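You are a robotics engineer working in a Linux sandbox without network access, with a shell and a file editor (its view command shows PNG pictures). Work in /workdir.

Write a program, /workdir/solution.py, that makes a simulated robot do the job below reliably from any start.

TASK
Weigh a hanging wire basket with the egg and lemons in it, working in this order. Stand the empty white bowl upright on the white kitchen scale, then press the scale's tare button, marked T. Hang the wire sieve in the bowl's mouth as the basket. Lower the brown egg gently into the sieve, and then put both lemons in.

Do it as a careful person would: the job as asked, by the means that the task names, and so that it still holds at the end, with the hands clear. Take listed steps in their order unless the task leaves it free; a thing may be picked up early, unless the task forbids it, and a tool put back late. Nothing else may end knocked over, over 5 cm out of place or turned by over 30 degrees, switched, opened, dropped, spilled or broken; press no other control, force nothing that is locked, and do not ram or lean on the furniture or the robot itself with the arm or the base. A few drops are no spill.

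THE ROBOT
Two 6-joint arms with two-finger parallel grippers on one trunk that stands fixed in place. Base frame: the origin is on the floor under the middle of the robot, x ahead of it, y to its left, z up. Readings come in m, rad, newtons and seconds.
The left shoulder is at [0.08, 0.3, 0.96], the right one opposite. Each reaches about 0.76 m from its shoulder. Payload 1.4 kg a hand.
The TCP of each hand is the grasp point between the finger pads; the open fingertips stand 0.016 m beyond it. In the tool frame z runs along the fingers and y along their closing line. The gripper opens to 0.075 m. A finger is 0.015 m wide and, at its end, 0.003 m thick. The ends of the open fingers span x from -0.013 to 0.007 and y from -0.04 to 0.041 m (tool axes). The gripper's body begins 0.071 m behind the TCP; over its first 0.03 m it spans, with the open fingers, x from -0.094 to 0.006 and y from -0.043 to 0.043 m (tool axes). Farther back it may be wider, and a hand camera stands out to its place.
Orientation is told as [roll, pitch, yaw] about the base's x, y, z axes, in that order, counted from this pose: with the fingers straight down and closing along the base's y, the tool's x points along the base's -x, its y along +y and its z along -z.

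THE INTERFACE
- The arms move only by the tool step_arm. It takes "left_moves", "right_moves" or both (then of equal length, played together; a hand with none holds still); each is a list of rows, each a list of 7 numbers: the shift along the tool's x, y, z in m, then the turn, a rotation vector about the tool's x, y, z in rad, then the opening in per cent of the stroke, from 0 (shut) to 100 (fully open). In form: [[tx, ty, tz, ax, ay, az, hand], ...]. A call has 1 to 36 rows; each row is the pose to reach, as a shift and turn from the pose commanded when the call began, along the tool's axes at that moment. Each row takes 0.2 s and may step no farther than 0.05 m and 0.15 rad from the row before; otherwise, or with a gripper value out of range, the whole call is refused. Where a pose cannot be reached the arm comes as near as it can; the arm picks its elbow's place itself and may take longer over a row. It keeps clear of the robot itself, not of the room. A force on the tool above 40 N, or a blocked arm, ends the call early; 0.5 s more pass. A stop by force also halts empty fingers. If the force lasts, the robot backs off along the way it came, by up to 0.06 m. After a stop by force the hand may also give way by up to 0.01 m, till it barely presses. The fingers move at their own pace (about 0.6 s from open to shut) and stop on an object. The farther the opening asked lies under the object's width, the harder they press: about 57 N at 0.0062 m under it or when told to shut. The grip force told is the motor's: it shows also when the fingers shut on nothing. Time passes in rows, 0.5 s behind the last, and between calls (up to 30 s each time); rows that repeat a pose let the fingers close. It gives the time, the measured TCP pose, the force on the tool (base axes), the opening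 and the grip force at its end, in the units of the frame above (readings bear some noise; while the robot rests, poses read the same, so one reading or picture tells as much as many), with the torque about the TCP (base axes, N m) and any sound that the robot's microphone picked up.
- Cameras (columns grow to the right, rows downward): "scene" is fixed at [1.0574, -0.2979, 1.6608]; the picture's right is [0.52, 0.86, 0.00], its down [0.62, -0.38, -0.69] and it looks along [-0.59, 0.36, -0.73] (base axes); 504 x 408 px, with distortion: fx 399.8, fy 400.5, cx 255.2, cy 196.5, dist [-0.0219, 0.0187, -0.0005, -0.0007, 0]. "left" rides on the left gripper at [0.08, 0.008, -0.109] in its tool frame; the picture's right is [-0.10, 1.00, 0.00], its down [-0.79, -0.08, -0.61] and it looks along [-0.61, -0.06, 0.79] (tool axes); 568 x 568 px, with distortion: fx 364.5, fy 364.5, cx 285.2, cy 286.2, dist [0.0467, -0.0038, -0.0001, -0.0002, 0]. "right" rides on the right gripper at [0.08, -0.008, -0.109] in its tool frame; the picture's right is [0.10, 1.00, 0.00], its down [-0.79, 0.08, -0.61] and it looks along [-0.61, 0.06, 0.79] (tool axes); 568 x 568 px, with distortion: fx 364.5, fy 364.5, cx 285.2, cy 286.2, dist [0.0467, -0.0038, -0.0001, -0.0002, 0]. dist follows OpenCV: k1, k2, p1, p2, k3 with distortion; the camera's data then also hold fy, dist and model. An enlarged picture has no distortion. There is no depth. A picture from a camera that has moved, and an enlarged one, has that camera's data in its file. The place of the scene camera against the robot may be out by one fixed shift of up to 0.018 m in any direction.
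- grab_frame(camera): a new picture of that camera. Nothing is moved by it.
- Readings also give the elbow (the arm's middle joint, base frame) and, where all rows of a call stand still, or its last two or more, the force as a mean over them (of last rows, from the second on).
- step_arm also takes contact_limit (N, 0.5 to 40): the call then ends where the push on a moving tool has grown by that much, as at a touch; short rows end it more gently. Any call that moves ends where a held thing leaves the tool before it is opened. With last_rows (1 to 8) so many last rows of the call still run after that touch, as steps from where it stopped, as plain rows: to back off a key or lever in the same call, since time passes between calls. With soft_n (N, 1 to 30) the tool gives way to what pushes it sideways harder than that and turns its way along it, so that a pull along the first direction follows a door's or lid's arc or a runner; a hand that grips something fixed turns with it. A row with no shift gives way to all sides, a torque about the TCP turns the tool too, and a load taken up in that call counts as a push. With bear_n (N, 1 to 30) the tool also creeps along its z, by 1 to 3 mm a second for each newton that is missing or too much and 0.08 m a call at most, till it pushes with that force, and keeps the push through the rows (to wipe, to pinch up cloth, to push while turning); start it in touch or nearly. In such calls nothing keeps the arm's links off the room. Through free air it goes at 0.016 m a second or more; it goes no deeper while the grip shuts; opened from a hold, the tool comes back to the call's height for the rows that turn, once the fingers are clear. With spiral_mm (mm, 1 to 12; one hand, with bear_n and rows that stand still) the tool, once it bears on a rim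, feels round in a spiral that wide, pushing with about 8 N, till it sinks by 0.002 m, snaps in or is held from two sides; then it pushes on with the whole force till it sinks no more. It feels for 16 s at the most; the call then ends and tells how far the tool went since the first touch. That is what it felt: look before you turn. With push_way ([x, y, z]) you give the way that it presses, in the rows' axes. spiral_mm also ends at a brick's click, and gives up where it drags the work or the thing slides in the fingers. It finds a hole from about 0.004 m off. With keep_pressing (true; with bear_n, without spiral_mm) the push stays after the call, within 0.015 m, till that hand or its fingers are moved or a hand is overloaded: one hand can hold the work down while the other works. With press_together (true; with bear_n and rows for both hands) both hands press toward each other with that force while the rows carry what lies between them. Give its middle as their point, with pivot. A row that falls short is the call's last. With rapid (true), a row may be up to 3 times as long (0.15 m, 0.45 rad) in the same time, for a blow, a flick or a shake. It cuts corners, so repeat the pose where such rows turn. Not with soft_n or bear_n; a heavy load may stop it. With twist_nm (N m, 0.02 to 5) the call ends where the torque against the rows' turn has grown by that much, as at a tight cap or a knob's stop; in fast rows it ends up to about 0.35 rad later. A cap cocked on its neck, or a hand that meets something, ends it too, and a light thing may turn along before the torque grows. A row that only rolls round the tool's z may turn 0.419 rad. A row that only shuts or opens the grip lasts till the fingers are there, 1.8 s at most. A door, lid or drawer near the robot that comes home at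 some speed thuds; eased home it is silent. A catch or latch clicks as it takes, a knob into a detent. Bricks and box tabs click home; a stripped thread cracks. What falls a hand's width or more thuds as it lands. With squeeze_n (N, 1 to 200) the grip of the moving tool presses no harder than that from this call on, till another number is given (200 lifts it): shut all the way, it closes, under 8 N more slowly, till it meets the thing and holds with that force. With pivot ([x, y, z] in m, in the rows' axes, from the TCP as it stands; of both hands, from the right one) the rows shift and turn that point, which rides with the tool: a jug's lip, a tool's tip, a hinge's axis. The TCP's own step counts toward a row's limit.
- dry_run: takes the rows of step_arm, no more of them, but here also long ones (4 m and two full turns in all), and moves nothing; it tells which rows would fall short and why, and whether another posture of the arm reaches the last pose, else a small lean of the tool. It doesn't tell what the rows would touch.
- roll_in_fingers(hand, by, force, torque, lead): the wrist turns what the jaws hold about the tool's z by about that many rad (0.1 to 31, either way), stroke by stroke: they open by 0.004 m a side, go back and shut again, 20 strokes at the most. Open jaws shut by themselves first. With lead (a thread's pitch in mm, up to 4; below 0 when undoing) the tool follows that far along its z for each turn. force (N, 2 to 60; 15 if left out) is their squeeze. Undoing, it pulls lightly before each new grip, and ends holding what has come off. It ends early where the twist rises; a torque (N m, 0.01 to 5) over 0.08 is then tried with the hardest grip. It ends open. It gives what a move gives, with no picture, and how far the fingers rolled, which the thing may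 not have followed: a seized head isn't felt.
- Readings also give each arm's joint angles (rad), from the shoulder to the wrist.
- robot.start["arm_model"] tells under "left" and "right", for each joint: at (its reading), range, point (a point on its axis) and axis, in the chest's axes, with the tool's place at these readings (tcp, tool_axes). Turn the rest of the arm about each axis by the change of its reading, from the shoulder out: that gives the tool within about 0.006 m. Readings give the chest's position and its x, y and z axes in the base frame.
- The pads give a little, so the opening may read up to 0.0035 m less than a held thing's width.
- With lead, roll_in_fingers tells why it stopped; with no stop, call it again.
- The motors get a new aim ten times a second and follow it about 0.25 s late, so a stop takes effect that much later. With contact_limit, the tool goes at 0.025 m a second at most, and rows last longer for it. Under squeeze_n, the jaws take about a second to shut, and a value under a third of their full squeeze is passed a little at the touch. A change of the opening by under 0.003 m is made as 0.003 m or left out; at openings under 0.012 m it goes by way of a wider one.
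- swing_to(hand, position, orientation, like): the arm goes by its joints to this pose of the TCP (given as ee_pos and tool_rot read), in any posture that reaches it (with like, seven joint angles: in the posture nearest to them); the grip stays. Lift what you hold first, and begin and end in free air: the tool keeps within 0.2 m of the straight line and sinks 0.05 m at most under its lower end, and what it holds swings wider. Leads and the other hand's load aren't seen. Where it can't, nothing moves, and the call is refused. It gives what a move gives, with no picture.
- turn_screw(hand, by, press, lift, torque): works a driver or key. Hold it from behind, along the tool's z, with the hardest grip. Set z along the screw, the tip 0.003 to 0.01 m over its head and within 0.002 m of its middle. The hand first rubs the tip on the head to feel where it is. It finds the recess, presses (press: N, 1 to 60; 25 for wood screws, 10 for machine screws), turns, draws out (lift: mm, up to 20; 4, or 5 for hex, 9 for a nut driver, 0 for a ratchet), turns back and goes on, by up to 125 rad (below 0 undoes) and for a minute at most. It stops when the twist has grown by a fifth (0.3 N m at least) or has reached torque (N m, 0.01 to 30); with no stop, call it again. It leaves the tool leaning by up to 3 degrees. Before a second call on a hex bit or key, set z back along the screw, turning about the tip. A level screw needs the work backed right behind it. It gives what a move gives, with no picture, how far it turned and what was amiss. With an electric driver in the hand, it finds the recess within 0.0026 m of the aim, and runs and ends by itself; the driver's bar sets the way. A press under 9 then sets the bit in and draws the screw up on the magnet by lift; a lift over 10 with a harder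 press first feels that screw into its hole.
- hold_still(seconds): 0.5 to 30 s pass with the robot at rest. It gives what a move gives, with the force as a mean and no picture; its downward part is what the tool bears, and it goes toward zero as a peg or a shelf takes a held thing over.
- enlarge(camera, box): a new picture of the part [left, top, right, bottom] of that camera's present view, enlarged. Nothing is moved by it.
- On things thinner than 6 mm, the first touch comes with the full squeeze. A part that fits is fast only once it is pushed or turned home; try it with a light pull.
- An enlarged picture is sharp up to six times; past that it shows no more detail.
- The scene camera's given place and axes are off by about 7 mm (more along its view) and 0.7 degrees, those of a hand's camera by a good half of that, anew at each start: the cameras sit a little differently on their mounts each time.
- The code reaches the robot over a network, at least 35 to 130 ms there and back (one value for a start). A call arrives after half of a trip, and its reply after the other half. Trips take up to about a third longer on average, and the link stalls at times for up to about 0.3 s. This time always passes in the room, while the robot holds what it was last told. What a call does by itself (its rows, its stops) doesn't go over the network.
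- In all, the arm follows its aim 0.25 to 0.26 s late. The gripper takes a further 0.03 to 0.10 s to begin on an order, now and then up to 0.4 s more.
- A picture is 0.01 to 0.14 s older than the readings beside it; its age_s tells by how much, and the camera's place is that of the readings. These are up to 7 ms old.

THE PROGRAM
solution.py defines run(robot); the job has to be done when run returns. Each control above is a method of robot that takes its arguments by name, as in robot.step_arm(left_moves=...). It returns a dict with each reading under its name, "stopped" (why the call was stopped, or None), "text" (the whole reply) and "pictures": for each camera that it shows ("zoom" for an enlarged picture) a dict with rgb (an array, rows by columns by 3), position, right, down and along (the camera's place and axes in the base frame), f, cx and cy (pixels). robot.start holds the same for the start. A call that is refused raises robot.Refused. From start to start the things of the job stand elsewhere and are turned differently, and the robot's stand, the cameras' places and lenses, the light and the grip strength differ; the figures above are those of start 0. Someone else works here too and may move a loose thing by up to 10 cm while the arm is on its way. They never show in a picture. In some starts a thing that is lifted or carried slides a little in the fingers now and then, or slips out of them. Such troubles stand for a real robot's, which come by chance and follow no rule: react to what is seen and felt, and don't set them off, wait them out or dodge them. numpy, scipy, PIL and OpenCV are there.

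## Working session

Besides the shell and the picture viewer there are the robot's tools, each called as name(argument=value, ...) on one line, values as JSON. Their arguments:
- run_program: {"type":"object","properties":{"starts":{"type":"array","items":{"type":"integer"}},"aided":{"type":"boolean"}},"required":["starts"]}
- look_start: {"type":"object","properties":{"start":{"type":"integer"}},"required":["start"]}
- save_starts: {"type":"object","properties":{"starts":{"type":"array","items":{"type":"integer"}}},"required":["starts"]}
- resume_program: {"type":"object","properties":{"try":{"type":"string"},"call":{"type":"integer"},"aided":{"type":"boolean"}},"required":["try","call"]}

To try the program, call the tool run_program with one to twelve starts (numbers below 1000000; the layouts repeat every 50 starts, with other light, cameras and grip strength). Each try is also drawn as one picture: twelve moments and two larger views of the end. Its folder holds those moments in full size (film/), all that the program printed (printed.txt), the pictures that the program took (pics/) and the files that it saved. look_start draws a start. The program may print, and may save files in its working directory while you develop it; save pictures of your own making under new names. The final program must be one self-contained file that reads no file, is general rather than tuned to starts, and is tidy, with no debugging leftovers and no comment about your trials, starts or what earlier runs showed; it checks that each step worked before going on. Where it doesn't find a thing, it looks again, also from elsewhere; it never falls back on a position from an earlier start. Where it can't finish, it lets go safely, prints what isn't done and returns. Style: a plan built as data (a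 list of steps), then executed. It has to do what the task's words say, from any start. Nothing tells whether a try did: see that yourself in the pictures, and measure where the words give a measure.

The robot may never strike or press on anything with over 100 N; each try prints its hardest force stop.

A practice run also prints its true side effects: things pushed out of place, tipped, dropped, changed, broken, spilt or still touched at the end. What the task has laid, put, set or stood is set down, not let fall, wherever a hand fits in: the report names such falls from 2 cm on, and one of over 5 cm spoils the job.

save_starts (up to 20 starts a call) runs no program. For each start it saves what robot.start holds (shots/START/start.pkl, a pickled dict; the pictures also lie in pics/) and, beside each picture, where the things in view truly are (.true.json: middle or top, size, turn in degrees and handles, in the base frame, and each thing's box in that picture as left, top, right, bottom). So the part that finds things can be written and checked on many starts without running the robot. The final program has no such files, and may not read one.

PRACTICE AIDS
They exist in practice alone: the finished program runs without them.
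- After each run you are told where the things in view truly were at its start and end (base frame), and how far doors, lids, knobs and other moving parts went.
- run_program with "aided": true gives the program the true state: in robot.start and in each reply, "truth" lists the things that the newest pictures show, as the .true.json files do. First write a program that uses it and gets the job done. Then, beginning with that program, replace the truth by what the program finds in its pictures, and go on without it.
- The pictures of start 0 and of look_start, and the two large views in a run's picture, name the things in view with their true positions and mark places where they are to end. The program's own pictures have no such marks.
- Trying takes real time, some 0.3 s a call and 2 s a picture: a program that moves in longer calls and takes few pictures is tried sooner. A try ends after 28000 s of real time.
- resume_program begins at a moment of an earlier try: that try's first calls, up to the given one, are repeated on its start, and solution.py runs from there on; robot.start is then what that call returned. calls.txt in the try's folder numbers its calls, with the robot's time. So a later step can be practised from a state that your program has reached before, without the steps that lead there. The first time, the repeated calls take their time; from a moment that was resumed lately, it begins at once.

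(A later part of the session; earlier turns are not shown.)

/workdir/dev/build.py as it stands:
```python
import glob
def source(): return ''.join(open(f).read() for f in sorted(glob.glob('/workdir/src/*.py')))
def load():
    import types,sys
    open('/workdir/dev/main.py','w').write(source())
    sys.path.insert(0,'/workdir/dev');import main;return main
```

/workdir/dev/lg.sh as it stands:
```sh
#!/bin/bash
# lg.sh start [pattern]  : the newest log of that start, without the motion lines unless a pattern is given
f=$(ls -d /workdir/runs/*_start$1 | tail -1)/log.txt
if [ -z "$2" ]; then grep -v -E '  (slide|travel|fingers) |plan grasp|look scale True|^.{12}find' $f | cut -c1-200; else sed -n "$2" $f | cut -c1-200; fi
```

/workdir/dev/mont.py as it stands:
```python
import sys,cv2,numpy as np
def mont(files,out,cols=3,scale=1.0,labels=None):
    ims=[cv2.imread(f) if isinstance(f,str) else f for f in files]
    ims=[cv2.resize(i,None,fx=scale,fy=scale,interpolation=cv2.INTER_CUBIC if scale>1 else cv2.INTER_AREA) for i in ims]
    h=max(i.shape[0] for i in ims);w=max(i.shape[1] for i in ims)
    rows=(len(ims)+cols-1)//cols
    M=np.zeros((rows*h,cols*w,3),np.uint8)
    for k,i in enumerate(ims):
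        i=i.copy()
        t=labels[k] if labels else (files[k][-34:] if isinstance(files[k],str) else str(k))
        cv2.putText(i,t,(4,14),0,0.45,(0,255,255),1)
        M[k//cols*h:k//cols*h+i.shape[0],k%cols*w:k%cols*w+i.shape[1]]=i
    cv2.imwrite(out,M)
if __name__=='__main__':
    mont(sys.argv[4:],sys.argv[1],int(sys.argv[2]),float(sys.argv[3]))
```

```bash
cd /workdir; dev/lg.sh 1
```

```text
[  2   1.7] ##### find the things
[ 40  50.2] ##### stand the bowl on the scale
[ 49  50.2] look bowl False [s42:0.00/0.00/0.0 s44:0.43/0.58/97.8 s45:0.32/0.68/81.8 s46:0.13/0.25/64.4 s47:0.18/0.18/67.8 s48:0.60/0.17/112.5 s49:0.33/0.05/72.0] at [527.6 211.5 900.3] yaw 0 tilt 0.1
[ 49  50.2] ##### setback: the bowl is not where it was
[ 52  56.0] ##### find the things
[ 55  62.7] ##### stand the bowl on the scale
[ 57  62.7] look bowl True [s57:1.00/0.98/0.4] at [527.6 212.  900. ] yaw -0 tilt 0.1 err [-2.4  2.  -0. ]
[ 61  72.2] look bowl True [s61:0.93/0.98/0.2 l60:0.85/0.96/0.3] at [527.6 212.5 900. ] yaw -0 tilt 0.1 err [-2.4  2.5 -0. ]
[ 64  76.0] look bowl True [s64:0.85/0.92/0.2 l63:0.63/0.95/0.3] at [527.6 212.6 900. ] yaw -0 tilt 0.1 err [-2.4  2.6 -0. ]
[ 71  81.0] look bowl True [s71:0.67/0.97/0.4 l70:0.43/0.81/0.6 l70:0.38/0.70/2.0] at [527.5 212.5 900. ] yaw -0 tilt 0.1 err [-2.5  2.5 -0. ]
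[ 76  86.9] look bowl True [s76:0.63/1.00/1.7 l75:0.35/0.43/0.4 l75:0.40/0.42/1.4 l75:0.38/0.87/0.9] at [521.5 218.9 923.4] yaw 2 tilt 4.2 err [-5.5  0.9  0.4] held [ -6.3 -51.6  67.5] [ 112.6 -122.4 
[ 76  86.9] plan delivery bowl 0.0 tilt 17 rel [18.   0.1 18. ]
[ 79  93.2] look bowl True [s79:0.73/1.00/0.2 l78:0.38/0.91/0.3 l78:0.38/0.87/0.7] at [532.1  22.4 944.2] yaw -38 tilt 2.1 err [-1.9  4.4  1.2] held [ -6.9 -51.1  67.2] [ 112.4 -122.5   15.9]
[ 80  93.2] plan delivery bowl 0.0 tilt 17 rel [18.   0.1 18. ]
[ 85  97.4] look bowl True [s85:0.73/1.00/0.1 l84:0.38/0.87/0.3 l84:0.38/0.87/0.8] at [526.8  12.1 920.2] yaw -39 tilt 0.5 err [-3.2  3.1  2.2] held [ -6.7 -51.4  67.4] [ 112.4 -122.6   15.8]
[ 94 113.3] look bowl True [s94:1.00/0.22/0.2 s94:1.00/1.00/0.6 l93:0.92/0.13/0.5 l93:0.90/0.93/0.7 l93:0.90/0.89/0.8] at [537.7   3.8 917.8] yaw -39 tilt 0.3 err [-2.3  4.8 -0.2]
[ 95 119.5] ##### press the tare button
[109 139.2]    !! None [('heard', 'click')]
[114 145.2] digits 1
[114 145.2] ##### hang the sieve in the bowl
[115 145.2] look bowl True [s115:0.52/1.00/0.7] at [537.8   4.  917.8] yaw -39 tilt 0.3 err [-2.2  5.  -0.2]
[116 145.2] look sieve True [s116:1.00/0.85/1.7 s116:1.00/0.84/1.9] at [ 620.4 -180.5  900.2] yaw 0 tilt 6.1 err [2.6 7.8 1.9]
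[120 152.5] look sieve True [s120:0.71/0.85/1.9 s120:0.71/0.83/2.0 r119:0.71/0.85/2.0 r119:0.71/0.87/1.8] at [ 620.2 -180.4  900.1] yaw 0 tilt 6.2 err [2.3 7.8 1.7]
[124 156.8] look sieve True [s124:0.60/0.87/2.0 s124:0.60/0.87/2.1 r123:0.70/0.89/1.0 r123:0.68/0.91/1.1] at [ 620.6 -180.   900.1] yaw 0 tilt 6.3 err [2.7 8.2 1.6]
[130 161.3] look sieve True [s130:0.59/0.90/2.0 r129:0.67/0.97/0.9] at [ 620.7 -180.   900.1] yaw 0 tilt 6.3 err [2.8 8.4 1.6]
[135 166.9] look sieve True [s135:0.64/0.86/0.5 r134:0.29/0.93/0.4 r134:0.29/0.97/0.6] at [ 616.9 -183.2  919.7] yaw -1 tilt 5.3 err [2.8 6.3 2.4] held [-70.   -4.  144.9] [   1.4 -145.1   -0.8]
[135 166.9] plan delivery sieve 0.0 tilt 35 rel [ 0.  0. 27.]
[138 170.6] look sieve True [s138:0.62/0.87/0.8 s138:0.62/0.84/0.8 r137:0.35/0.89/0.2 r137:0.31/0.90/0.1 r137:0.33/0.91/1.8] at [ 540.2    2.4 1021.6] yaw 5 tilt 2.7 err [-0.4  3.7  3.3] held [-68.8  
[139 170.6] look bowl True [s139:0.65/1.00/3.1 r137:0.33/0.25/0.7 r137:0.32/0.89/2.3] at [539.    6.  917.9] yaw -39 tilt 0.4 err [ 1.   4.  -0.1]
[139 170.6] plan delivery sieve 0.0 tilt 35 rel [ 0.  0. 27.]
[143 174.3] look sieve True [s143:0.62/0.79/0.4 s143:0.63/0.81/0.3 r142:0.31/1.00/0.4 r142:0.32/1.00/0.7] at [539.1   4.4 960.5] yaw 4 tilt 0.8 err [0.9 3.4 3.2] held [-70.1  -6.6 144.9] [   1.1 -145.
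[153 191.8] look sieve True [s153:0.50/0.60/0.7 s153:0.52/0.92/1.0 r152:0.50/0.70/0.8 r152:0.51/0.92/1.6 r152:0.57/0.54/1.3 r152:0.50/0.86/3.4] at [549.6  10.6 956.8] yaw 4 tilt 4.6 err [ 2.2  6.2 -0.
[154 200.8] ##### lower the egg into the sieve
[162 200.8] look sieve True [s155:1.00/0.76/1.1 s155:1.00/0.78/1.1 s157:1.00/0.78/1.7 s158:1.00/0.46/105.6 s159:1.00/0.57/286.6 s160:1.00/0.51/156.9 s161:1.00/0.55/120.4 s162:1.00/0.54/12.8] at [549.6
[165 200.8] look egg True [s163:1.00/0.78/0.6 s165:1.00/0.81/0.7] at [ 371.  -132.3  920.8] yaw -104 tilt 0.4 err [1.  7.7 0.8]
[165 200.8] plan delivery egg 15.3 tilt 38 rel [-0.1  0.1 28.1]
[165 200.8] plan delivery egg 15.5 tilt 44 rel [ 3.9  3.8 30. ]
[169 220.6] look egg True [s169:0.62/0.90/0.7 r168:1.00/0.84/0.6] at [ 370.9 -132.3  920.8] yaw -105 tilt 0.7 err [0.9 7.7 0.8]
[172 223.7] look egg True [s172:0.56/1.00/0.9 r171:1.00/0.81/0.3] at [ 370.9 -132.3  920.8] yaw -106 tilt 0.8 err [0.9 7.7 0.8]
[176 226.5] look egg True [s176:0.31/1.00/0.8 r175:1.00/0.81/0.6] at [ 370.9 -132.2  920.8] yaw -106 tilt 0.5 err [0.9 7.8 0.8]
[181 233.1] look egg True [s181:0.06/1.00/0.2 r180:0.50/0.81/0.6] at [ 369.8 -132.7  949.3] yaw -106 tilt 0.2 err [0.8 7.3 1.3] held [-3.5 -0.6  1.1] [-179.4   -1.6   12.1]
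[181 233.1] plan delivery egg 16.1 tilt 47 rel [ 4.   4.9 31.1]
[184 241.9] look egg True [s184:0.22/0.86/0.7 r183:0.50/0.75/0.4] at [ 516.4  -16.1 1091.7] yaw -134 tilt 45.0 err [1.4 6.9 0.7] held [-3.6 -0.5  1.3] [-179.4   -2.1   12.4]
[185 241.9] look sieve True [s185:0.29/0.76/1.0 s185:0.29/0.79/1.0 r183:0.55/0.80/1.7 r183:0.54/0.87/2.0] at [547.7   9.9 958.3] yaw 5 tilt 3.6 err [1.3 4.2 1.8]
[185 241.9] plan delivery egg 16.0 tilt 47 rel [ 4.7  5.6 31. ]
[189 248.8] look egg False [s189:0.22/0.86/0.6 r188:0.53/0.00/0.3] at [ 542.5    7.2 1018.5] yaw -135 tilt 40.5 err [-0.5 10.2  0.5] held [-3.6 -0.5  1.3] [-179.4   -2.1   12.4]
[198 266.8] look sieve True [s198:0.36/0.83/1.1 s198:0.35/0.83/1.0 r197:0.60/0.92/1.1] at [548.   10.3 957.9] yaw 5 tilt 3.7 err [1.5 4.6 1.3]
[199 266.8] look egg True [s199:0.28/1.00/0.4 r197:1.00/0.88/0.7 r197:1.00/0.91/0.7] at [559.4  17.4 981. ] yaw -120 tilt 44.7 err [ 2.4  4.4 -1. ]
[200 274.4] ##### put the first lemon in
[201 274.4] look sieve True [s201:1.00/0.80/1.5 s201:1.00/0.74/1.3] at [548.   10.3 957.9] yaw 5 tilt 3.7 err [1.5 4.6 1.4]
[202 274.4] look first lemon True [s202:0.88/1.00/0.4] at [349.6 180.5 928.5] yaw -0 tilt 0.2 err [-0.4  4.5  0.5]
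[202 274.4] plan delivery first lemon 32.7 tilt 44 rel [ -1.  -34.3  62.1]
[202 274.4] plan delivery first lemon 31.0 tilt 40 rel [-25.5   0.2  58.3]
[207 295.4] look first lemon True [s207:0.66/0.95/0.5 r206:1.00/0.62/1.1] at [349.6 180.5 928.5] yaw -0 tilt 0.2 err [-0.4  4.5  0.5]
[210 298.2] look first lemon True [s210:0.47/1.00/0.5 r209:1.00/0.81/0.9 r209:1.00/0.78/0.9] at [349.7 181.1 928.4] yaw 3 tilt 1.0 err [-0.3  5.1  0.4]
[216 302.7] look first lemon True [s216:0.25/1.00/0.5 r215:1.00/0.62/1.0 r215:1.00/1.00/2.0] at [349.  180.5 929. ] yaw 3 tilt 1.5 err [-1.   4.5  1. ]
[221 308.8] look first lemon True [s221:0.12/1.00/0.4 r220:0.44/0.93/0.7] at [347.7 179.6 958.1] yaw 3 tilt 2.4 err [-1.3  5.6  3.1] held [-3.3 -0.9 -9.9] [166.4  -7.4  50.8]
[221 308.8] plan delivery first lemon 31.4 tilt 40 rel [-14.4 -19.3  58.9]
[224 320.6] look first lemon True [s224:0.25/1.00/0.7 r223:0.44/0.86/0.5 r223:0.44/0.93/0.5] at [ 508.   -17.8 1094.3] yaw -70 tilt 87.1 err [ 2.   5.2 -1.7] held [-3.2 -0.4 -9.9] [166.6  -7.7  50.9]
[225 320.6] look sieve True [s225:0.40/0.70/1.3 s225:0.39/0.67/1.7 r223:0.49/0.82/1.4 r223:0.49/0.82/1.5] at [547.9  10.  958. ] yaw 5 tilt 3.8 err [1.3 4.4 2.3]
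[225 320.6] plan delivery first lemon 31.1 tilt 40 rel [-14.8 -19.2  58.3]
[230 328.4] look first lemon True [s230:0.31/1.00/0.6 r229:0.47/0.93/0.4 r229:0.47/0.87/0.5 r229:0.47/0.93/0.5] at [ 527.5  -10.7 1046.1] yaw -106 tilt 77.3 err [ 0.5  7.3 -2.9] held [ -3.2   0.2 -10.
[240 347.2] look sieve True [s240:0.49/0.82/1.4 r239:0.45/0.93/1.7] at [547.7  10.  958.1] yaw 5 tilt 3.8 err [1.1 5.2 2.4]
[248 347.2] look first lemon False [s241:0.88/0.18/0.5 s241:1.00/0.28/0.8 r239:1.00/0.44/0.6 r239:1.00/0.41/1.3 s243:1.00/0.44/1.5 s244:0.72/0.26/0.8 s245:0.91/0.28/0.9 s246:1.00/0.00/2.1 s247:0.75/0.
[248 347.2] ##### setback: the first lemon is not where it was
[251 353.1] ##### find the things
[266 372.6] look first lemon True [s266:0.84/0.67/0.8 r265:1.00/0.94/0.8] at [525.4  -2.  989.9] yaw -12 tilt 5.9 err [-2.6  5.   0.9]
[269 380.7] look first lemon True [s269:0.00/0.00/0.0 r268:1.00/0.97/0.5] at [525.6  -2.  989.8] yaw -13 tilt 5.9 err [-2.4  5.   0.8]
[269 380.7] ##### put the second lemon in
[277 380.7] look sieve False [s270:0.11/1.00/1.4 s272:0.69/0.32/272.7 s273:0.79/0.25/261.4 s274:0.53/0.42/197.8 s275:0.43/0.58/194.0 s276:0.64/0.33/247.3 s277:0.91/0.20/83.9] at [547.7   9.9 958.1] ya
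[277 380.7] ##### setback: the sieve is not where it was
[280 388.0] ##### find the things
[304 417.3] look sieve True [s304:1.00/0.90/0.3 l303:0.50/0.76/0.9 l303:0.47/0.81/1.9] at [546.   14.  956.5] yaw 7 tilt 3.1 err [0.3 7.5 1.7]
[307 424.7] look sieve True [s307:1.00/0.87/0.6 s307:1.00/0.88/0.6 l306:0.59/0.93/3.0] at [547.8  14.9 955.6] yaw 6 tilt 4.0 err [ 1.2  9.  -0.3]
[307 424.7] ##### put the second lemon in
[308 424.7] look sieve True [s308:1.00/0.87/0.7] at [547.8  14.9 955.6] yaw 6 tilt 4.0 err [ 1.2  9.  -0.3]
[309 424.7] look second lemon True [s309:1.00/1.00/0.6] at [388.2 263.2 928.6] yaw -114 tilt 0.4 err [-1.8  5.2 -0.4]
[309 424.7] plan delivery second lemon 39.1 tilt 49 rel [12.9 20.7 79.2]
[309 424.7] plan delivery second lemon 34.8 tilt 57 rel [-1.1 34.2 70.2]
[315 451.7] look second lemon True [s315:0.03/1.00/0.2 r314:1.00/0.69/1.1 r314:1.00/0.88/1.9] at [387.5 263.6 928.7] yaw -113 tilt 0.8 err [-2.5  5.6 -0.3]
[325 454.6] look second lemon True [s318:0.00/0.00/0.0 r317:1.00/0.66/0.5 r317:1.00/0.72/0.7 s320:0.03/1.00/0.3 s321:0.12/0.25/1.3 s322:0.34/0.00/0.0 s323:0.53/0.00/0.0 s324:0.72/0.00/0.0 s325:0.62/0.
[337 459.2] look second lemon True [s330:0.03/1.00/0.2 r329:0.97/0.68/0.7 s332:0.03/1.00/0.7 s333:0.16/0.20/3.1 s334:0.38/0.00/0.0 s335:0.38/0.00/0.0 s336:0.84/0.00/0.0 s337:0.53/0.00/0.0 r329:0.91/0.
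[342 466.4] look second lemon True [s342:0.06/0.50/0.2 s342:0.12/1.00/0.9 r341:0.56/0.89/0.5 r341:0.56/0.94/0.5] at [386.7 265.6 953.8] yaw -109 tilt 1.8 err [-4.3  8.6  1.8] held [-5.4  2.3  1.8] [15
[342 466.4] plan delivery second lemon 34.7 tilt 54 rel [-1.2 33.9 69.8]
[345 474.0] look second lemon False [s345:0.00/0.00/0.0 r344:0.53/0.00/0.6 r344:0.53/0.00/0.5] at [ 532.7   27.6 1093. ] yaw -119 tilt 11.3 err [ 1.7  9.6 -1. ] held [-5.4  2.3  1.8] [158.5   4.9 -79.
[353 474.0] look sieve False [s346:0.16/0.31/1.5 s346:0.16/0.31/1.3 r344:0.28/0.57/1.2 s348:0.80/0.44/84.7 s349:0.71/0.51/78.7 s350:0.79/0.42/127.5 s351:0.86/0.40/66.4 s352:0.73/0.32/275.3 s353:0.44/0
[353 474.0] plan delivery second lemon 34.7 tilt 54 rel [-1.1 33.9 69.7]
[357 485.9] look second lemon True [s357:0.00/0.00/0.0 r356:0.53/1.00/0.4] at [ 542.5   38.3 1056.6] yaw -118 tilt 5.1 err [-0.5 12.3 -1.4] held [-5.   1.8  1.6] [158.4   5.  -79.6]
[374 505.4] look sieve False [s367:0.37/0.27/2.0 s367:0.36/0.25/2.2 r366:0.56/0.21/1.4 r366:0.57/0.28/2.2 s369:0.74/0.47/288.6 s370:0.52/0.60/222.5 s371:0.59/0.42/261.0 s372:0.82/0.34/286.6 s373:0.82/
[374 505.4] ##### setback: the sieve is not where it was
[377 513.9] ##### find the things
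[404 548.0] look sieve True [s404:0.68/0.96/1.2 r403:0.61/0.98/1.6] at [ 479.7 -177.1  922.5] yaw 13 tilt 32.0 err [3.5 6.2 1.7]
[407 555.9] look sieve True [s407:0.69/0.93/1.0 r406:0.65/0.85/2.3 r406:0.64/0.84/2.4] at [ 477.  -175.1  921.5] yaw 13 tilt 31.5 err [2.4 5.8 2.6]
[407 555.9] ##### hang the sieve in the bowl
[415 555.9] look bowl False [s408:0.00/0.00/0.0 s410:0.10/1.00/95.0 s411:0.33/0.10/82.5 s412:0.38/0.09/106.3 s413:0.30/0.17/75.5 s414:0.20/0.17/80.1 s415:0.23/0.07/104.6] at [538.6   5.2 917.8] yaw -3
[415 555.9] ##### setback: the bowl is not where it was
[418 561.6] ##### find the things
[456 631.2] look bowl False [s449:1.00/0.20/0.3 s449:1.00/0.33/3.4 l448:1.00/0.43/1.6 l448:1.00/0.47/2.0 s451:1.00/0.45/2.6 s452:1.00/0.42/9.9 s453:1.00/0.27/13.9 s454:1.00/0.00/5.0 s455:1.00/0.27/22.
[456 631.2] ##### setback: the bowl is not where it was
[459 636.8] ##### find the things
[497 702.9] look bowl False [s490:1.00/0.15/0.6 s490:1.00/0.33/3.4 l489:1.00/0.43/1.8 l489:1.00/0.48/2.3 s492:1.00/0.43/2.8 s493:1.00/0.40/10.7 s494:1.00/0.27/13.6 s495:1.00/0.00/5.5 s496:0.62/0.00/6.
[497 702.9] ##### setback: the bowl is not where it was
```

```bash
cd /workdir; awk -F'[][]' '{split($2,a," "); if (a[1]>=342 && a[1]<=366) print}' runs/010_start1/log.txt | cut -c1-170; cd dev; python3 shots.py 010_start1 3 0.8 308 344 345 356 357 366
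```

```text
[342 466.4] look second lemon True [s342:0.06/0.50/0.2 s342:0.12/1.00/0.9 r341:0.56/0.89/0.5 r341:0.56/0.94/0.5] at [386.7 265.6 953.8] yaw -109 tilt 1.8 err [-4.3  8.6  
[342 466.4] plan delivery second lemon 34.7 tilt 54 rel [-1.2 33.9 69.8]
[343 474.0]   travel right to [ 534.1   18.9 1095.1] tilt 63 off [-1.   3.8 -6.6] 1.3 F [3.6 2.1 0. ] w 52.4 g 22.0
[345 474.0] look second lemon False [s345:0.00/0.00/0.0 r344:0.53/0.00/0.6 r344:0.53/0.00/0.5] at [ 532.7   27.6 1093. ] yaw -119 tilt 11.3 err [ 1.7  9.6 -1. ] held [-5.
[353 474.0] look sieve False [s346:0.16/0.31/1.5 s346:0.16/0.31/1.3 r344:0.28/0.57/1.2 s348:0.80/0.44/84.7 s349:0.71/0.51/78.7 s350:0.79/0.42/127.5 s351:0.86/0.40/66.4 s3
[353 474.0] plan delivery second lemon 34.7 tilt 54 rel [-1.1 33.9 69.7]
[354 483.9]   slide right by [ 1.1 -4.6  6.2] 1deg -> off [-1.4 -2.2 -0.5] 0.3 F [ 0.6  1.3 -3.7] w 52.4 g 22.1
[355 485.9]   slide right by [ 10.1  19.7 -50.7] 6deg -> off [-0.3 -2.2  8.6] 0.8 F [-8.4 -4.6 -6.2] w 52.4 g 21.2
[357 485.9] look second lemon True [s357:0.00/0.00/0.0 r356:0.53/1.00/0.4] at [ 542.5   38.3 1056.6] yaw -118 tilt 5.1 err [-0.5 12.3 -1.4] held [-5.   1.8  1.6] [158.4  
[358 487.7]   slide right by [  3.8  10.1 -30.1] 3deg -> off [ 0.6 -0.4  3.1] 0.6 F [-0.6 -0.4  0. ] w 52.4 g 21.5
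[359 488.5]   slide right by [-0.6  0.4 -3.1] 1deg -> off [ 1.1 -0.2  0. ] 0.2 F [-6.2 -3.8 -3.6] w 52.4 g 21.9
[360 489.3]   slide right by [1.3 0.5 2.6] 1deg -> off [-0.2  0.1 -2.5] 0.4 F [3.6 1.6 0.7] w 52.4 g 21.9
[361 492.5]   fingers right 65 F [0.8 0.5 0.3] w 65.6 g 0.0 moved [1.8 1.2 3.7]
[362 494.9]   slide right by [-16.3 -27.2  68.1] 8deg -> off [ 3.2  3.6 -8.2] 0.6 F [10.7  4.9  4.6] w 65.6 g 0.1
[363 495.7]   slide right by [0.  0.  4.1] 0deg -> off [-0.7 -0.1 -3. ] 0.1 F [-0.5  0.1 -3.2] w 65.6 g 0.1
[364 497.1]   fingers right 75 F [ 0.6  0.5 -1.4] w 75.1 g 0.1 moved [-0.2  0.3  1.5]
[365 505.4]   travel right to [ 492.3    4.7 1111.6] tilt 38 off [-1.6  1.2  4.3] 1.3 F [ 0.2  0.6 -1.7] w 75.1 g 0.1
```

View /workdir/view/a.png

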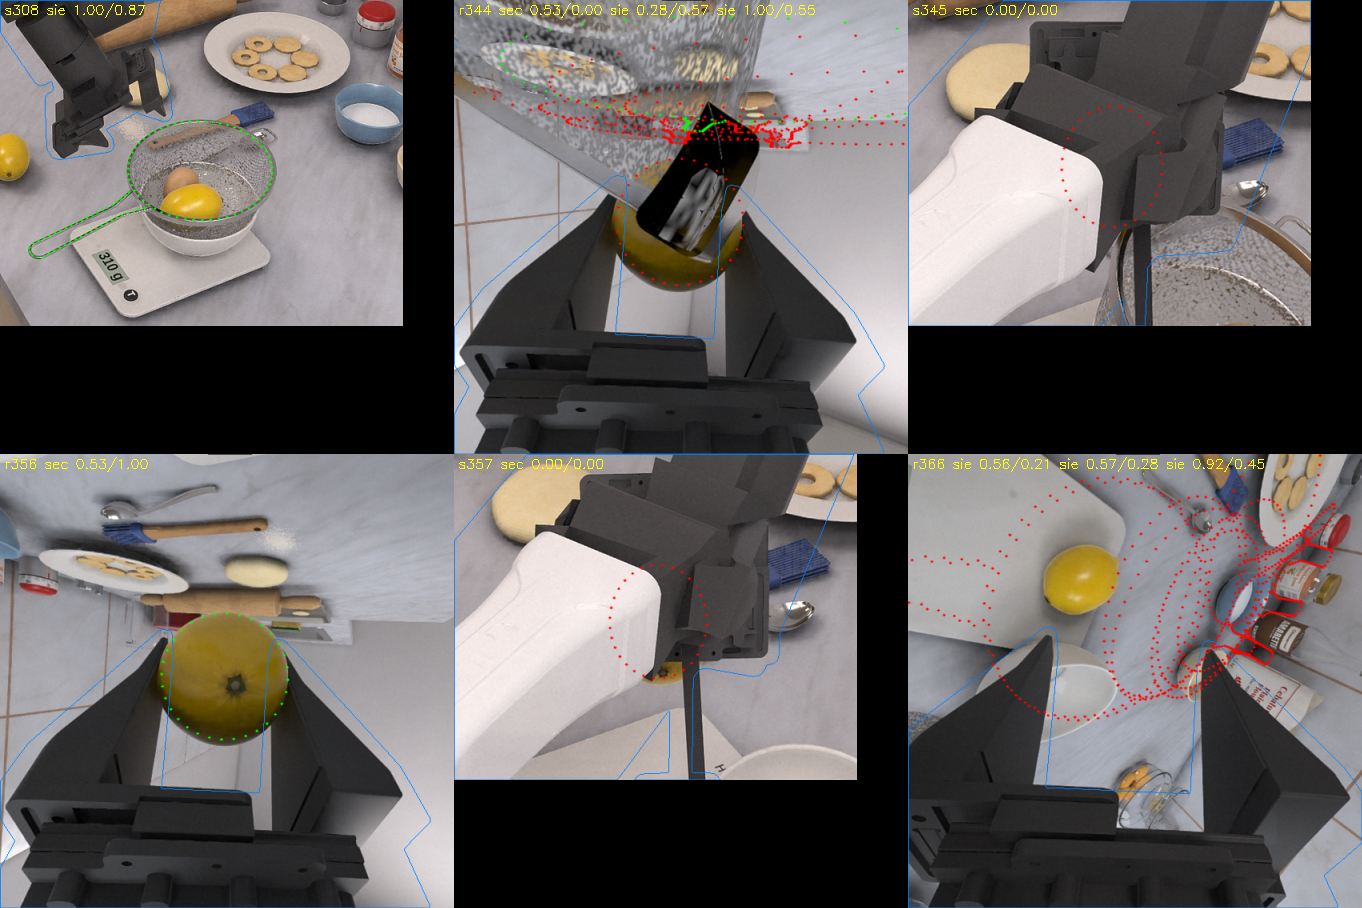

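```bash
cd /workdir && wc -l src/*.py && cat src/a_geometry.py src/b_shapes.py
```

```text
  200 src/a_geometry.py
  176 src/b_shapes.py
  164 src/c_vision.py
  139 src/d_world.py
  168 src/e_eyes.py
  311 src/f_planner.py
  100 src/g_arm.py
  274 src/h_job.py
 1532 total
"""Weigh an egg and two lemons in a wire sieve that hangs in a bowl on a kitchen scale.

The things are found by fitting their outlines to the pictures. One least-squares estimate
holds their poses together with the errors of the cameras and the joints, so every look also
calibrates the robot. Grasps, set-downs and paths are searched for within reach and clear of
the things. The job itself is the list PLAN at the end of the file.

Lengths are in metres and angles in radians. A pose is a 4 x 4 matrix in the base frame.
"""
from collections import namedtuple
from dataclasses import dataclass

import cv2
import numpy as np
from scipy.ndimage import gaussian_filter1d, map_coordinates
from scipy.spatial.transform import Rotation

COUNTER = 0.90                                  # height of the worktop
WORK_MIDDLE, WORK_SPAN = (0.56, 0.02), (0.28, 0.52)    # the part of it that the arms can reach
SIDES = {"left": 1, "right": -1}
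X, Y, Z = range(3)
UP = np.array([0.0, 0.0, 1.0])
DEG = np.pi / 180


class Setback(Exception):
    """Something did not go as planned; the step has to begin again."""


# ---------------------------------------------------------------- poses

def shift(x=0.0, y=0.0, z=0.0):
    """Translation; with arrays, a batch of them."""
    offset = np.stack(np.broadcast_arrays(x, y, z), -1)
    pose = np.tile(np.eye(4), offset.shape[:-1] + (1, 1))
    pose[..., :3, 3] = offset
    return pose


def spin(axis, angle):
    """Rotation about X, Y or Z; with an array, a batch of them."""
    pose = np.tile(np.eye(4), np.shape(angle) + (1, 1))
    i, j = (axis + 1) % 3, (axis + 2) % 3
    pose[..., i, i] = pose[..., j, j] = np.cos(angle)
    pose[..., j, i] = np.sin(angle)
    pose[..., i, j] = -np.sin(angle)
    return pose


def pointing(heading, tilt):
    """Tool with level closing line whose fingers lean from straight down toward heading."""
    return spin(Z, heading) @ spin(Y, np.pi - tilt)


def moved(pose, offset):
    pose = pose.copy()
    pose[..., :3, 3] += offset
    return pose


def place(pose, points):
    """Points given in the pose's frame, told in the frame around it."""
    return points @ np.swapaxes(pose[..., :3, :3], -1, -2) + pose[..., None, :3, 3]


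def nudged(pose, twist):
    """The pose shifted by twist[:3] and turned about its own origin by twist[3:]."""
    pose = moved(pose, twist[:3])
    pose[:3, :3] = Rotation.from_rotvec(twist[3:]).as_matrix() @ pose[:3, :3]
    return pose


def gap(goal, pose):
    """The twist that nudges pose onto goal."""
    turn = Rotation.from_matrix(goal[:3, :3] @ pose[:3, :3].T).as_rotvec()
    return np.r_[goal[:3, 3] - pose[:3, 3], turn]


def is_near(one, other, length, angle):
    twist = gap(one, other)
    return norm(twist[:3]) < length and norm(twist[3:]) < angle


def lever(arm):
    """Maps a twist about one point to the same twist about the point that lies arm from it."""
    matrix = np.eye(6)
    matrix[:3, 3:] = np.cross(np.eye(3), arm).T
    return matrix


def both(rotation):
    """Turns the two halves of a twist."""
    return np.kron(np.eye(2), rotation[:3, :3])


def yaw_of(pose):
    return np.arctan2(pose[..., 1, 0], pose[..., 0, 0])


def tilt_of(pose):
    return np.arccos(np.clip(pose[..., 2, 2], -1, 1))


inverse, norm = np.linalg.inv, np.linalg.norm


# ---------------------------------------------------------------- the arm's build

UPPER_ARM, FOREARM, WRIST = 0.264, 0.2522, 0.074
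TOOL_OFFSET = (0.0433, 0.0, 0.1666)
JOINT_AXES = (Z, Y, Y, Y, X, Z)
JOINT_LOW = np.array([-2.5, -1.53, 0.0, -1.29, -1.53, -2.05])
JOINT_HIGH = np.array([2.5, 2.05, 2.81, 1.77, 1.53, 2.05])
STROKE = 0.075


def arm_base(side):
    return np.array([0.06, 0.3 * SIDES[side], 0.96])


def links(side, joints):
    """The frames at the six joints, and the tool's as the seventh."""
    steps = (arm_base(side), (0.02, 0, 0), (0, 0, UPPER_ARM), (0, 0, FOREARM), (0, 0, WRIST), (0, 0, 0))
    frames, pose = [], np.eye(4)
    for k, (step, axis) in enumerate(zip(steps, JOINT_AXES)):
        pose = pose @ shift(*step) @ spin(axis, joints[..., k])
        frames.append(pose)
    return frames + [pose @ shift(*TOOL_OFFSET)]


def tool_at(side, joints):
    return links(side, joints)[-1]


def joints_for(side, pose):
    """Elbow-up joint angles for a tool pose, and the length by which the arm could still stretch."""
    wrist = (pose @ inverse(shift(*TOOL_OFFSET)))[..., :3, 3] - arm_base(side)
    swing = np.arctan2(wrist[..., 1], wrist[..., 0])
    local = spin(Z, -swing) @ pose
    pitch = np.arctan2(local[..., 0, 2], local[..., 2, 2]) % (2 * np.pi)
    hand = spin(Y, -pitch) @ local
    out = np.hypot(wrist[..., 0], wrist[..., 1]) - 0.02 - WRIST * np.sin(pitch)
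    up = wrist[..., 2] - WRIST * np.cos(pitch)
    length = np.hypot(out, up)
    elbow = np.arccos(np.clip((length ** 2 - UPPER_ARM ** 2 - FOREARM ** 2) / (2 * UPPER_ARM * FOREARM), -1, 1))
    shoulder = np.arctan2(out, up) - np.arctan2(FOREARM * np.sin(elbow), UPPER_ARM + FOREARM * np.cos(elbow))
    joints = np.stack([swing, shoulder, elbow, pitch - shoulder - elbow, -np.arcsin(hand[..., 1, 2]),
                       np.arctan2(-hand[..., 0, 1], hand[..., 0, 0])], -1)
    return joints, UPPER_ARM + FOREARM - length


# Cross sections of a finger from tip to root: tool z, its edge on the -x side, its thickness.
FINGER = np.array([[0.016, -0.006, 0.003], [0.0, -0.020, 0.006], [-0.020, -0.038, 0.011],
                   [-0.037, -0.056, 0.019], [-0.050, -0.076, 0.026], [-0.057, -0.095, 0.027],
                   [-0.070, -0.095, 0.027]])
FINGER_EDGE = 0.007                             # its straight edge, on the +x side


def block(low, high, counts=(2, 2, 2)):
    """A grid of points through a box."""
    return np.stack(np.meshgrid(*map(np.linspace, low, high, counts)), -1).reshape(-1, 3)


def ring(radius, height=0.0, count=90):
    angle = np.linspace(0, 2 * np.pi, count)
    return np.c_[radius * np.cos(angle), radius * np.sin(angle), np.full(count, height)]


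def balls(points, radius):
    """Rows of x, y, z and radius: the form in which a body is tested for clearance."""
    return np.c_[points, np.full(len(points), radius)]


def hand_parts(opening):
    """Points on the hand in the tool frame, as a list of roughly convex parts."""
    finger = []
    for z in np.linspace(0.016, -0.070, 12):
        edge, thickness = (np.interp(-z, -FINGER[:, 0], FINGER[:, k]) for k in (1, 2))
        across = int((FINGER_EDGE - edge) / 0.02) + 2
        finger.append(block((edge, opening / 2, z), (FINGER_EDGE, opening / 2 + thickness, z), (across, 2, 1)))
    finger = np.concatenate(finger)
    rails = np.r_[block((-0.096, -0.043, -0.088), (0.006, 0.043, -0.066), (2, 7, 2)),
                  block((-0.08, -0.043, -0.088), (-0.01, 0.043, -0.088), (5, 2, 1))]
    motor = np.concatenate([ring(0.03, z, 9)[:-1] for z in (-0.105, -0.13, -0.16, -0.195)]) - (TOOL_OFFSET[0], 0, 0)
    stalk = block((0.0, 0, -0.12), (0.07, 0, -0.118), (9, 1, 1))
    camera = block((0.072, -0.018, -0.13), (0.1, 0.018, -0.102), (3, 3, 3))
    return [finger, finger * (1, -1, 1), rails, motor, stalk, camera]


def hand_body(opening):
    return np.concatenate(list(map(balls, hand_parts(opening), (0, 0, 0.002, 0.004, 0.006, 0))))


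def link_parts(side, joints):
    """Points around the upper arm, the forearm and the wrist in the base frame."""
    frames = links(side, joints)
    return [place(frames[1], block((-0.04, -0.04, -0.1), (0.04, 0.04, UPPER_ARM + 0.04))),
            place(frames[2], block((-0.1, -0.04, -0.04), (0.035, 0.04, 0.06))),
            place(frames[2], block((-0.06, -0.035, 0.04), (0.035, 0.035, FOREARM + 0.035))),
            place(frames[3], block((-0.095, -0.035, 0.03), (0.03, 0.035, WRIST + 0.035)))]


# ---------------------------------------------------------------- the things' shapes

LIGHT, DARK, WIRE = 1, -1, 0                    # what an edge encloses, or that it is a thin wire
WIRE_RADIUS = 0.0018


def strokes(line, count, kind):
    """A line, running anticlockwise round what it encloses, cut into strokes of five points."""
    line = np.asarray(line, float)
    run = np.r_[0, np.cumsum(norm(np.diff(line, axis=0), axis=1))]
    at = (np.arange(count * 5) + 0.5) * run[-1] / (count * 5)
    points = np.stack([np.interp(at, run, line[:, k]) for k in range(3)], -1)
    return points.reshape(count, 5, 3), np.full(count, kind)


def joined(*parts):
    return tuple(np.concatenate(column) for column in zip(*parts))


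def rounded_box(length, width, radius, height):
    arcs = ring(radius, height, 49)[:-1]
    corners = np.repeat([(1, 1, 0), (-1, 1, 0), (-1, -1, 0), (1, -1, 0)], 12, axis=0)
    line = arcs + corners * (length / 2 - radius, width / 2 - radius, 0)
    return np.r_[line, line[:1]]


def box_distance(points, middle, half):
    beyond = np.abs(points - np.float32(middle)) - np.float32(half)
    return norm(np.maximum(beyond, 0), axis=-1) + np.minimum(beyond.max(-1), 0)


class Shell:
    """A thin wall of revolution, given by its middle line as (radius, height) pairs."""

    def __init__(self, profile, thickness):
        self.profile = np.array(profile)
        line = strokes(np.c_[self.profile, self.profile[:, 0] * 0], 40, WIRE)[0].reshape(-1, 3)[:, :2]
        cells = np.stack(np.mgrid[0:0.2:0.001, -0.1:0.2:0.001], -1)
        nearest = np.min([norm(cells - point, axis=-1) for point in line], axis=0)
        self.table = np.float32(nearest - thickness / 2)
        self.body = balls(np.concatenate([ring(r, h, 19)[:-1] for r, h in self.profile[1:]]), thickness / 2)

    def distance(self, points):
        row = np.hypot(points[..., 0], points[..., 1]) * 1000 + 0.5
        column = points[..., 2] * 1000 + 100.5
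        return self.table[np.minimum(row, 199).astype(int), np.clip(column, 0, 299).astype(int)]


class Shape:
    """What is known of a kind of thing. Its frame has z up and x along its length."""
    channel = "grey"            # the picture's channel that shows its outline
    stance = np.eye(4)          # its pose when it stands on a flat top at the origin
    leanings = ()               # other ways in which it can lie there
    period = 2 * np.pi          # the turn after which it looks the same
    yaw_step = 5 * DEG
    turn = 1.0                  # how far it may be turned when it is first seen
    slack = 0.0007              # how well its outline is known
    wobble = 0.3 * DEG          # how well its stance is known

    def colour_fits(self, colour):
        return True


class Scale(Shape):
    height, size = 0.018, 0.14
    pan = shift(0.018, 0, height)
    button = shift(-0.0855, -0.055, height + 0.003)
    display = shift(-0.085, 0, height)
    edges = joined(strokes(rounded_box(0.2196, 0.17, 0.02, height), 64, LIGHT),
                   strokes(place(display, rounded_box(0.0238, 0.0604, 0.0003, 0)), 24, DARK),
                   strokes(place(button, ring(0.009, -0.001)), 12, DARK))
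    patch = place(pan, ring(0.04, count=9))

    def outline(self, eye):
        points, kinds = self.edges
        facing = (np.cross(points[:, -1] - points[:, 0], UP) * (eye - points[:, 2])).sum(1) > 0
        return points - np.where(facing, 0.0033, 0.0005)[:, None, None] * (kinds == LIGHT)[:, None, None] * UP, kinds

    def distance(self, points):
        return box_distance(points, (0, 0, self.height / 2), (0.11, 0.085, self.height / 2))


class Bowl(Shape):
    height, size = 0.067, 0.09
    yaw_step, turn = 2 * np.pi, 0.01
    wall = Shell([(0, 0.002), (0.032, 0.002), (0.046, 0.013), (0.0575, 0.026), (0.0655, 0.041),
                  (0.070, 0.055), (0.0725, 0.066)], 0.004)
    body = wall.body
    patch = ring(0.045, height, 9)

    def outline(self, eye):
        return strokes(ring(0.0743, self.height), 60, LIGHT)

    def distance(self, points):
        return self.wall.distance(points)

    def colour_fits(self, colour):
        return abs(colour[0] - colour[2]) < 0.06


class Sieve(Shape):
    """The x axis runs from the handle to the hook."""
    height, size, radius = 0.0815, 0.17, 0.0858
    stance = spin(Y, -6.5 * DEG)
    leanings = (shift(z=0.007) @ spin(Y, -15 * DEG), shift(z=0.012) @ spin(Y, -23 * DEG))
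    yaw_step, slack, wobble = 2.5 * DEG, 0.0012, 1.5 * DEG
    wall = Shell([(0, 0.002), (0.033, 0.002), (0.051, 0.011), (0.061, 0.021), (0.071, 0.04),
                  (0.076, 0.057), (0.081, 0.07), (0.0845, 0.081)], 0.005)
    prong = np.array([(-0.088, 0.017, height), (-0.12, 0.0095, height), (-0.226, 0.0117, height),
                      (-0.232, 0.008, height), (-0.235, 0, height)])
    edges = joined(strokes(ring(radius, height), 56, WIRE), strokes(prong, 22, WIRE),
                   strokes(prong * (1, -1, 1), 22, WIRE))
    body = np.r_[wall.body, balls(edges[0][56::3, 2], 0.002), balls([(0.1, 0, height)], 0.012)]
    patch = ring(0.045, height, 9)

    def outline(self, eye):
        return self.edges

    def distance(self, points):
        handle = box_distance(points, (-0.162, 0, self.height), (0.075, 0.013, 0.002))
        hook = box_distance(points, (0.098, 0, self.height), (0.012, 0.016, 0.003))
        return np.minimum(self.wall.distance(points), np.minimum(handle, hook))


class Fruit(Shape):
    """An egg or a lemon: an ellipsoid about its middle."""
    height, period, yaw_step, wobble = 0.0, np.pi, 30 * DEG, 4 * DEG

    def __init__(self, channel, length, width, slack, warmth):
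        self.channel, self.slack, self.warmth = channel, slack, warmth
        self.radius, self.size = width / 2, length * 0.75
        self.axes = np.array([length, width, width]) / 2
        self.stance = shift(z=self.radius)
        self.body = np.array([(along * length, 0, 0, thick * width) for along, thick in
                              ((-0.45, 0.12), (-0.2, 0.4), (0, 0.5), (0.2, 0.4), (0.45, 0.12))])
        self.patch = ring(self.radius / 2, count=9)

    def outline(self, eye):
        sight = eye / self.axes
        far = max(norm(sight), 1.1)
        facing = spin(Z, np.arctan2(sight[1], sight[0])) @ spin(Y, np.arccos(sight[2] / norm(sight)))
        return strokes(place(facing, ring(np.sqrt(1 - far ** -2), 1 / far)) * self.axes, 32, LIGHT)

    def distance(self, points):
        axes = np.float32(self.axes)
        level = norm(points / axes, axis=-1) + 1e-6
        return (level - 1) * level / (norm(points / axes ** 2, axis=-1) + 1e-4)

    def colour_fits(self, colour):
        warmth = colour[0] - colour[2]
        return self.warmth[0] < warmth < self.warmth[1] and colour[0] - colour[1] > 0.05


class Fingers(Shape):
    """The open fingers as their own camera sees them."""
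    slack, size = 0.0004, 0.08
    outer = np.array([(0.006, 0.0232, -0.051), (0.006, 0.0180, -0.038), (0.006, 0.0107, -0.021),
                      (0.006, 0.0063, -0.009), (0.006, 0.0046, 0.002), (0.006, 0.0023, 0.0145)])
    inner = np.array([(0.006, 0.0, 0.015), (-0.006, 0.0, 0.014), (-0.030, 0.0005, -0.013), (-0.045, 0.002, -0.028)])

    def __init__(self, opening):
        points, kinds = joined(strokes(self.outer, 16, DARK), strokes(self.inner, 12, DARK),
                               strokes([self.outer[-1], self.inner[0]], 2, DARK))
        points = points + (0, opening / 2, 0)
        self.edges = joined((points, kinds), (points[:, ::-1] * (1, -1, 1), kinds))

    def outline(self, eye):
        return self.edges


SCALE, BOWL, SIEVE = Scale(), Bowl(), Sieve()
EGG = Fruit("brown", 0.055, 0.042, slack=0.001, warmth=(0.11, 0.27))
LEMON = Fruit("yellow", 0.076, 0.057, slack=0.0015, warmth=(0.27, 0.7))
THINGS = {"scale": SCALE, "bowl": BOWL, "sieve": SIEVE, "egg": EGG, "first lemon": LEMON, "second lemon": LEMON}
```

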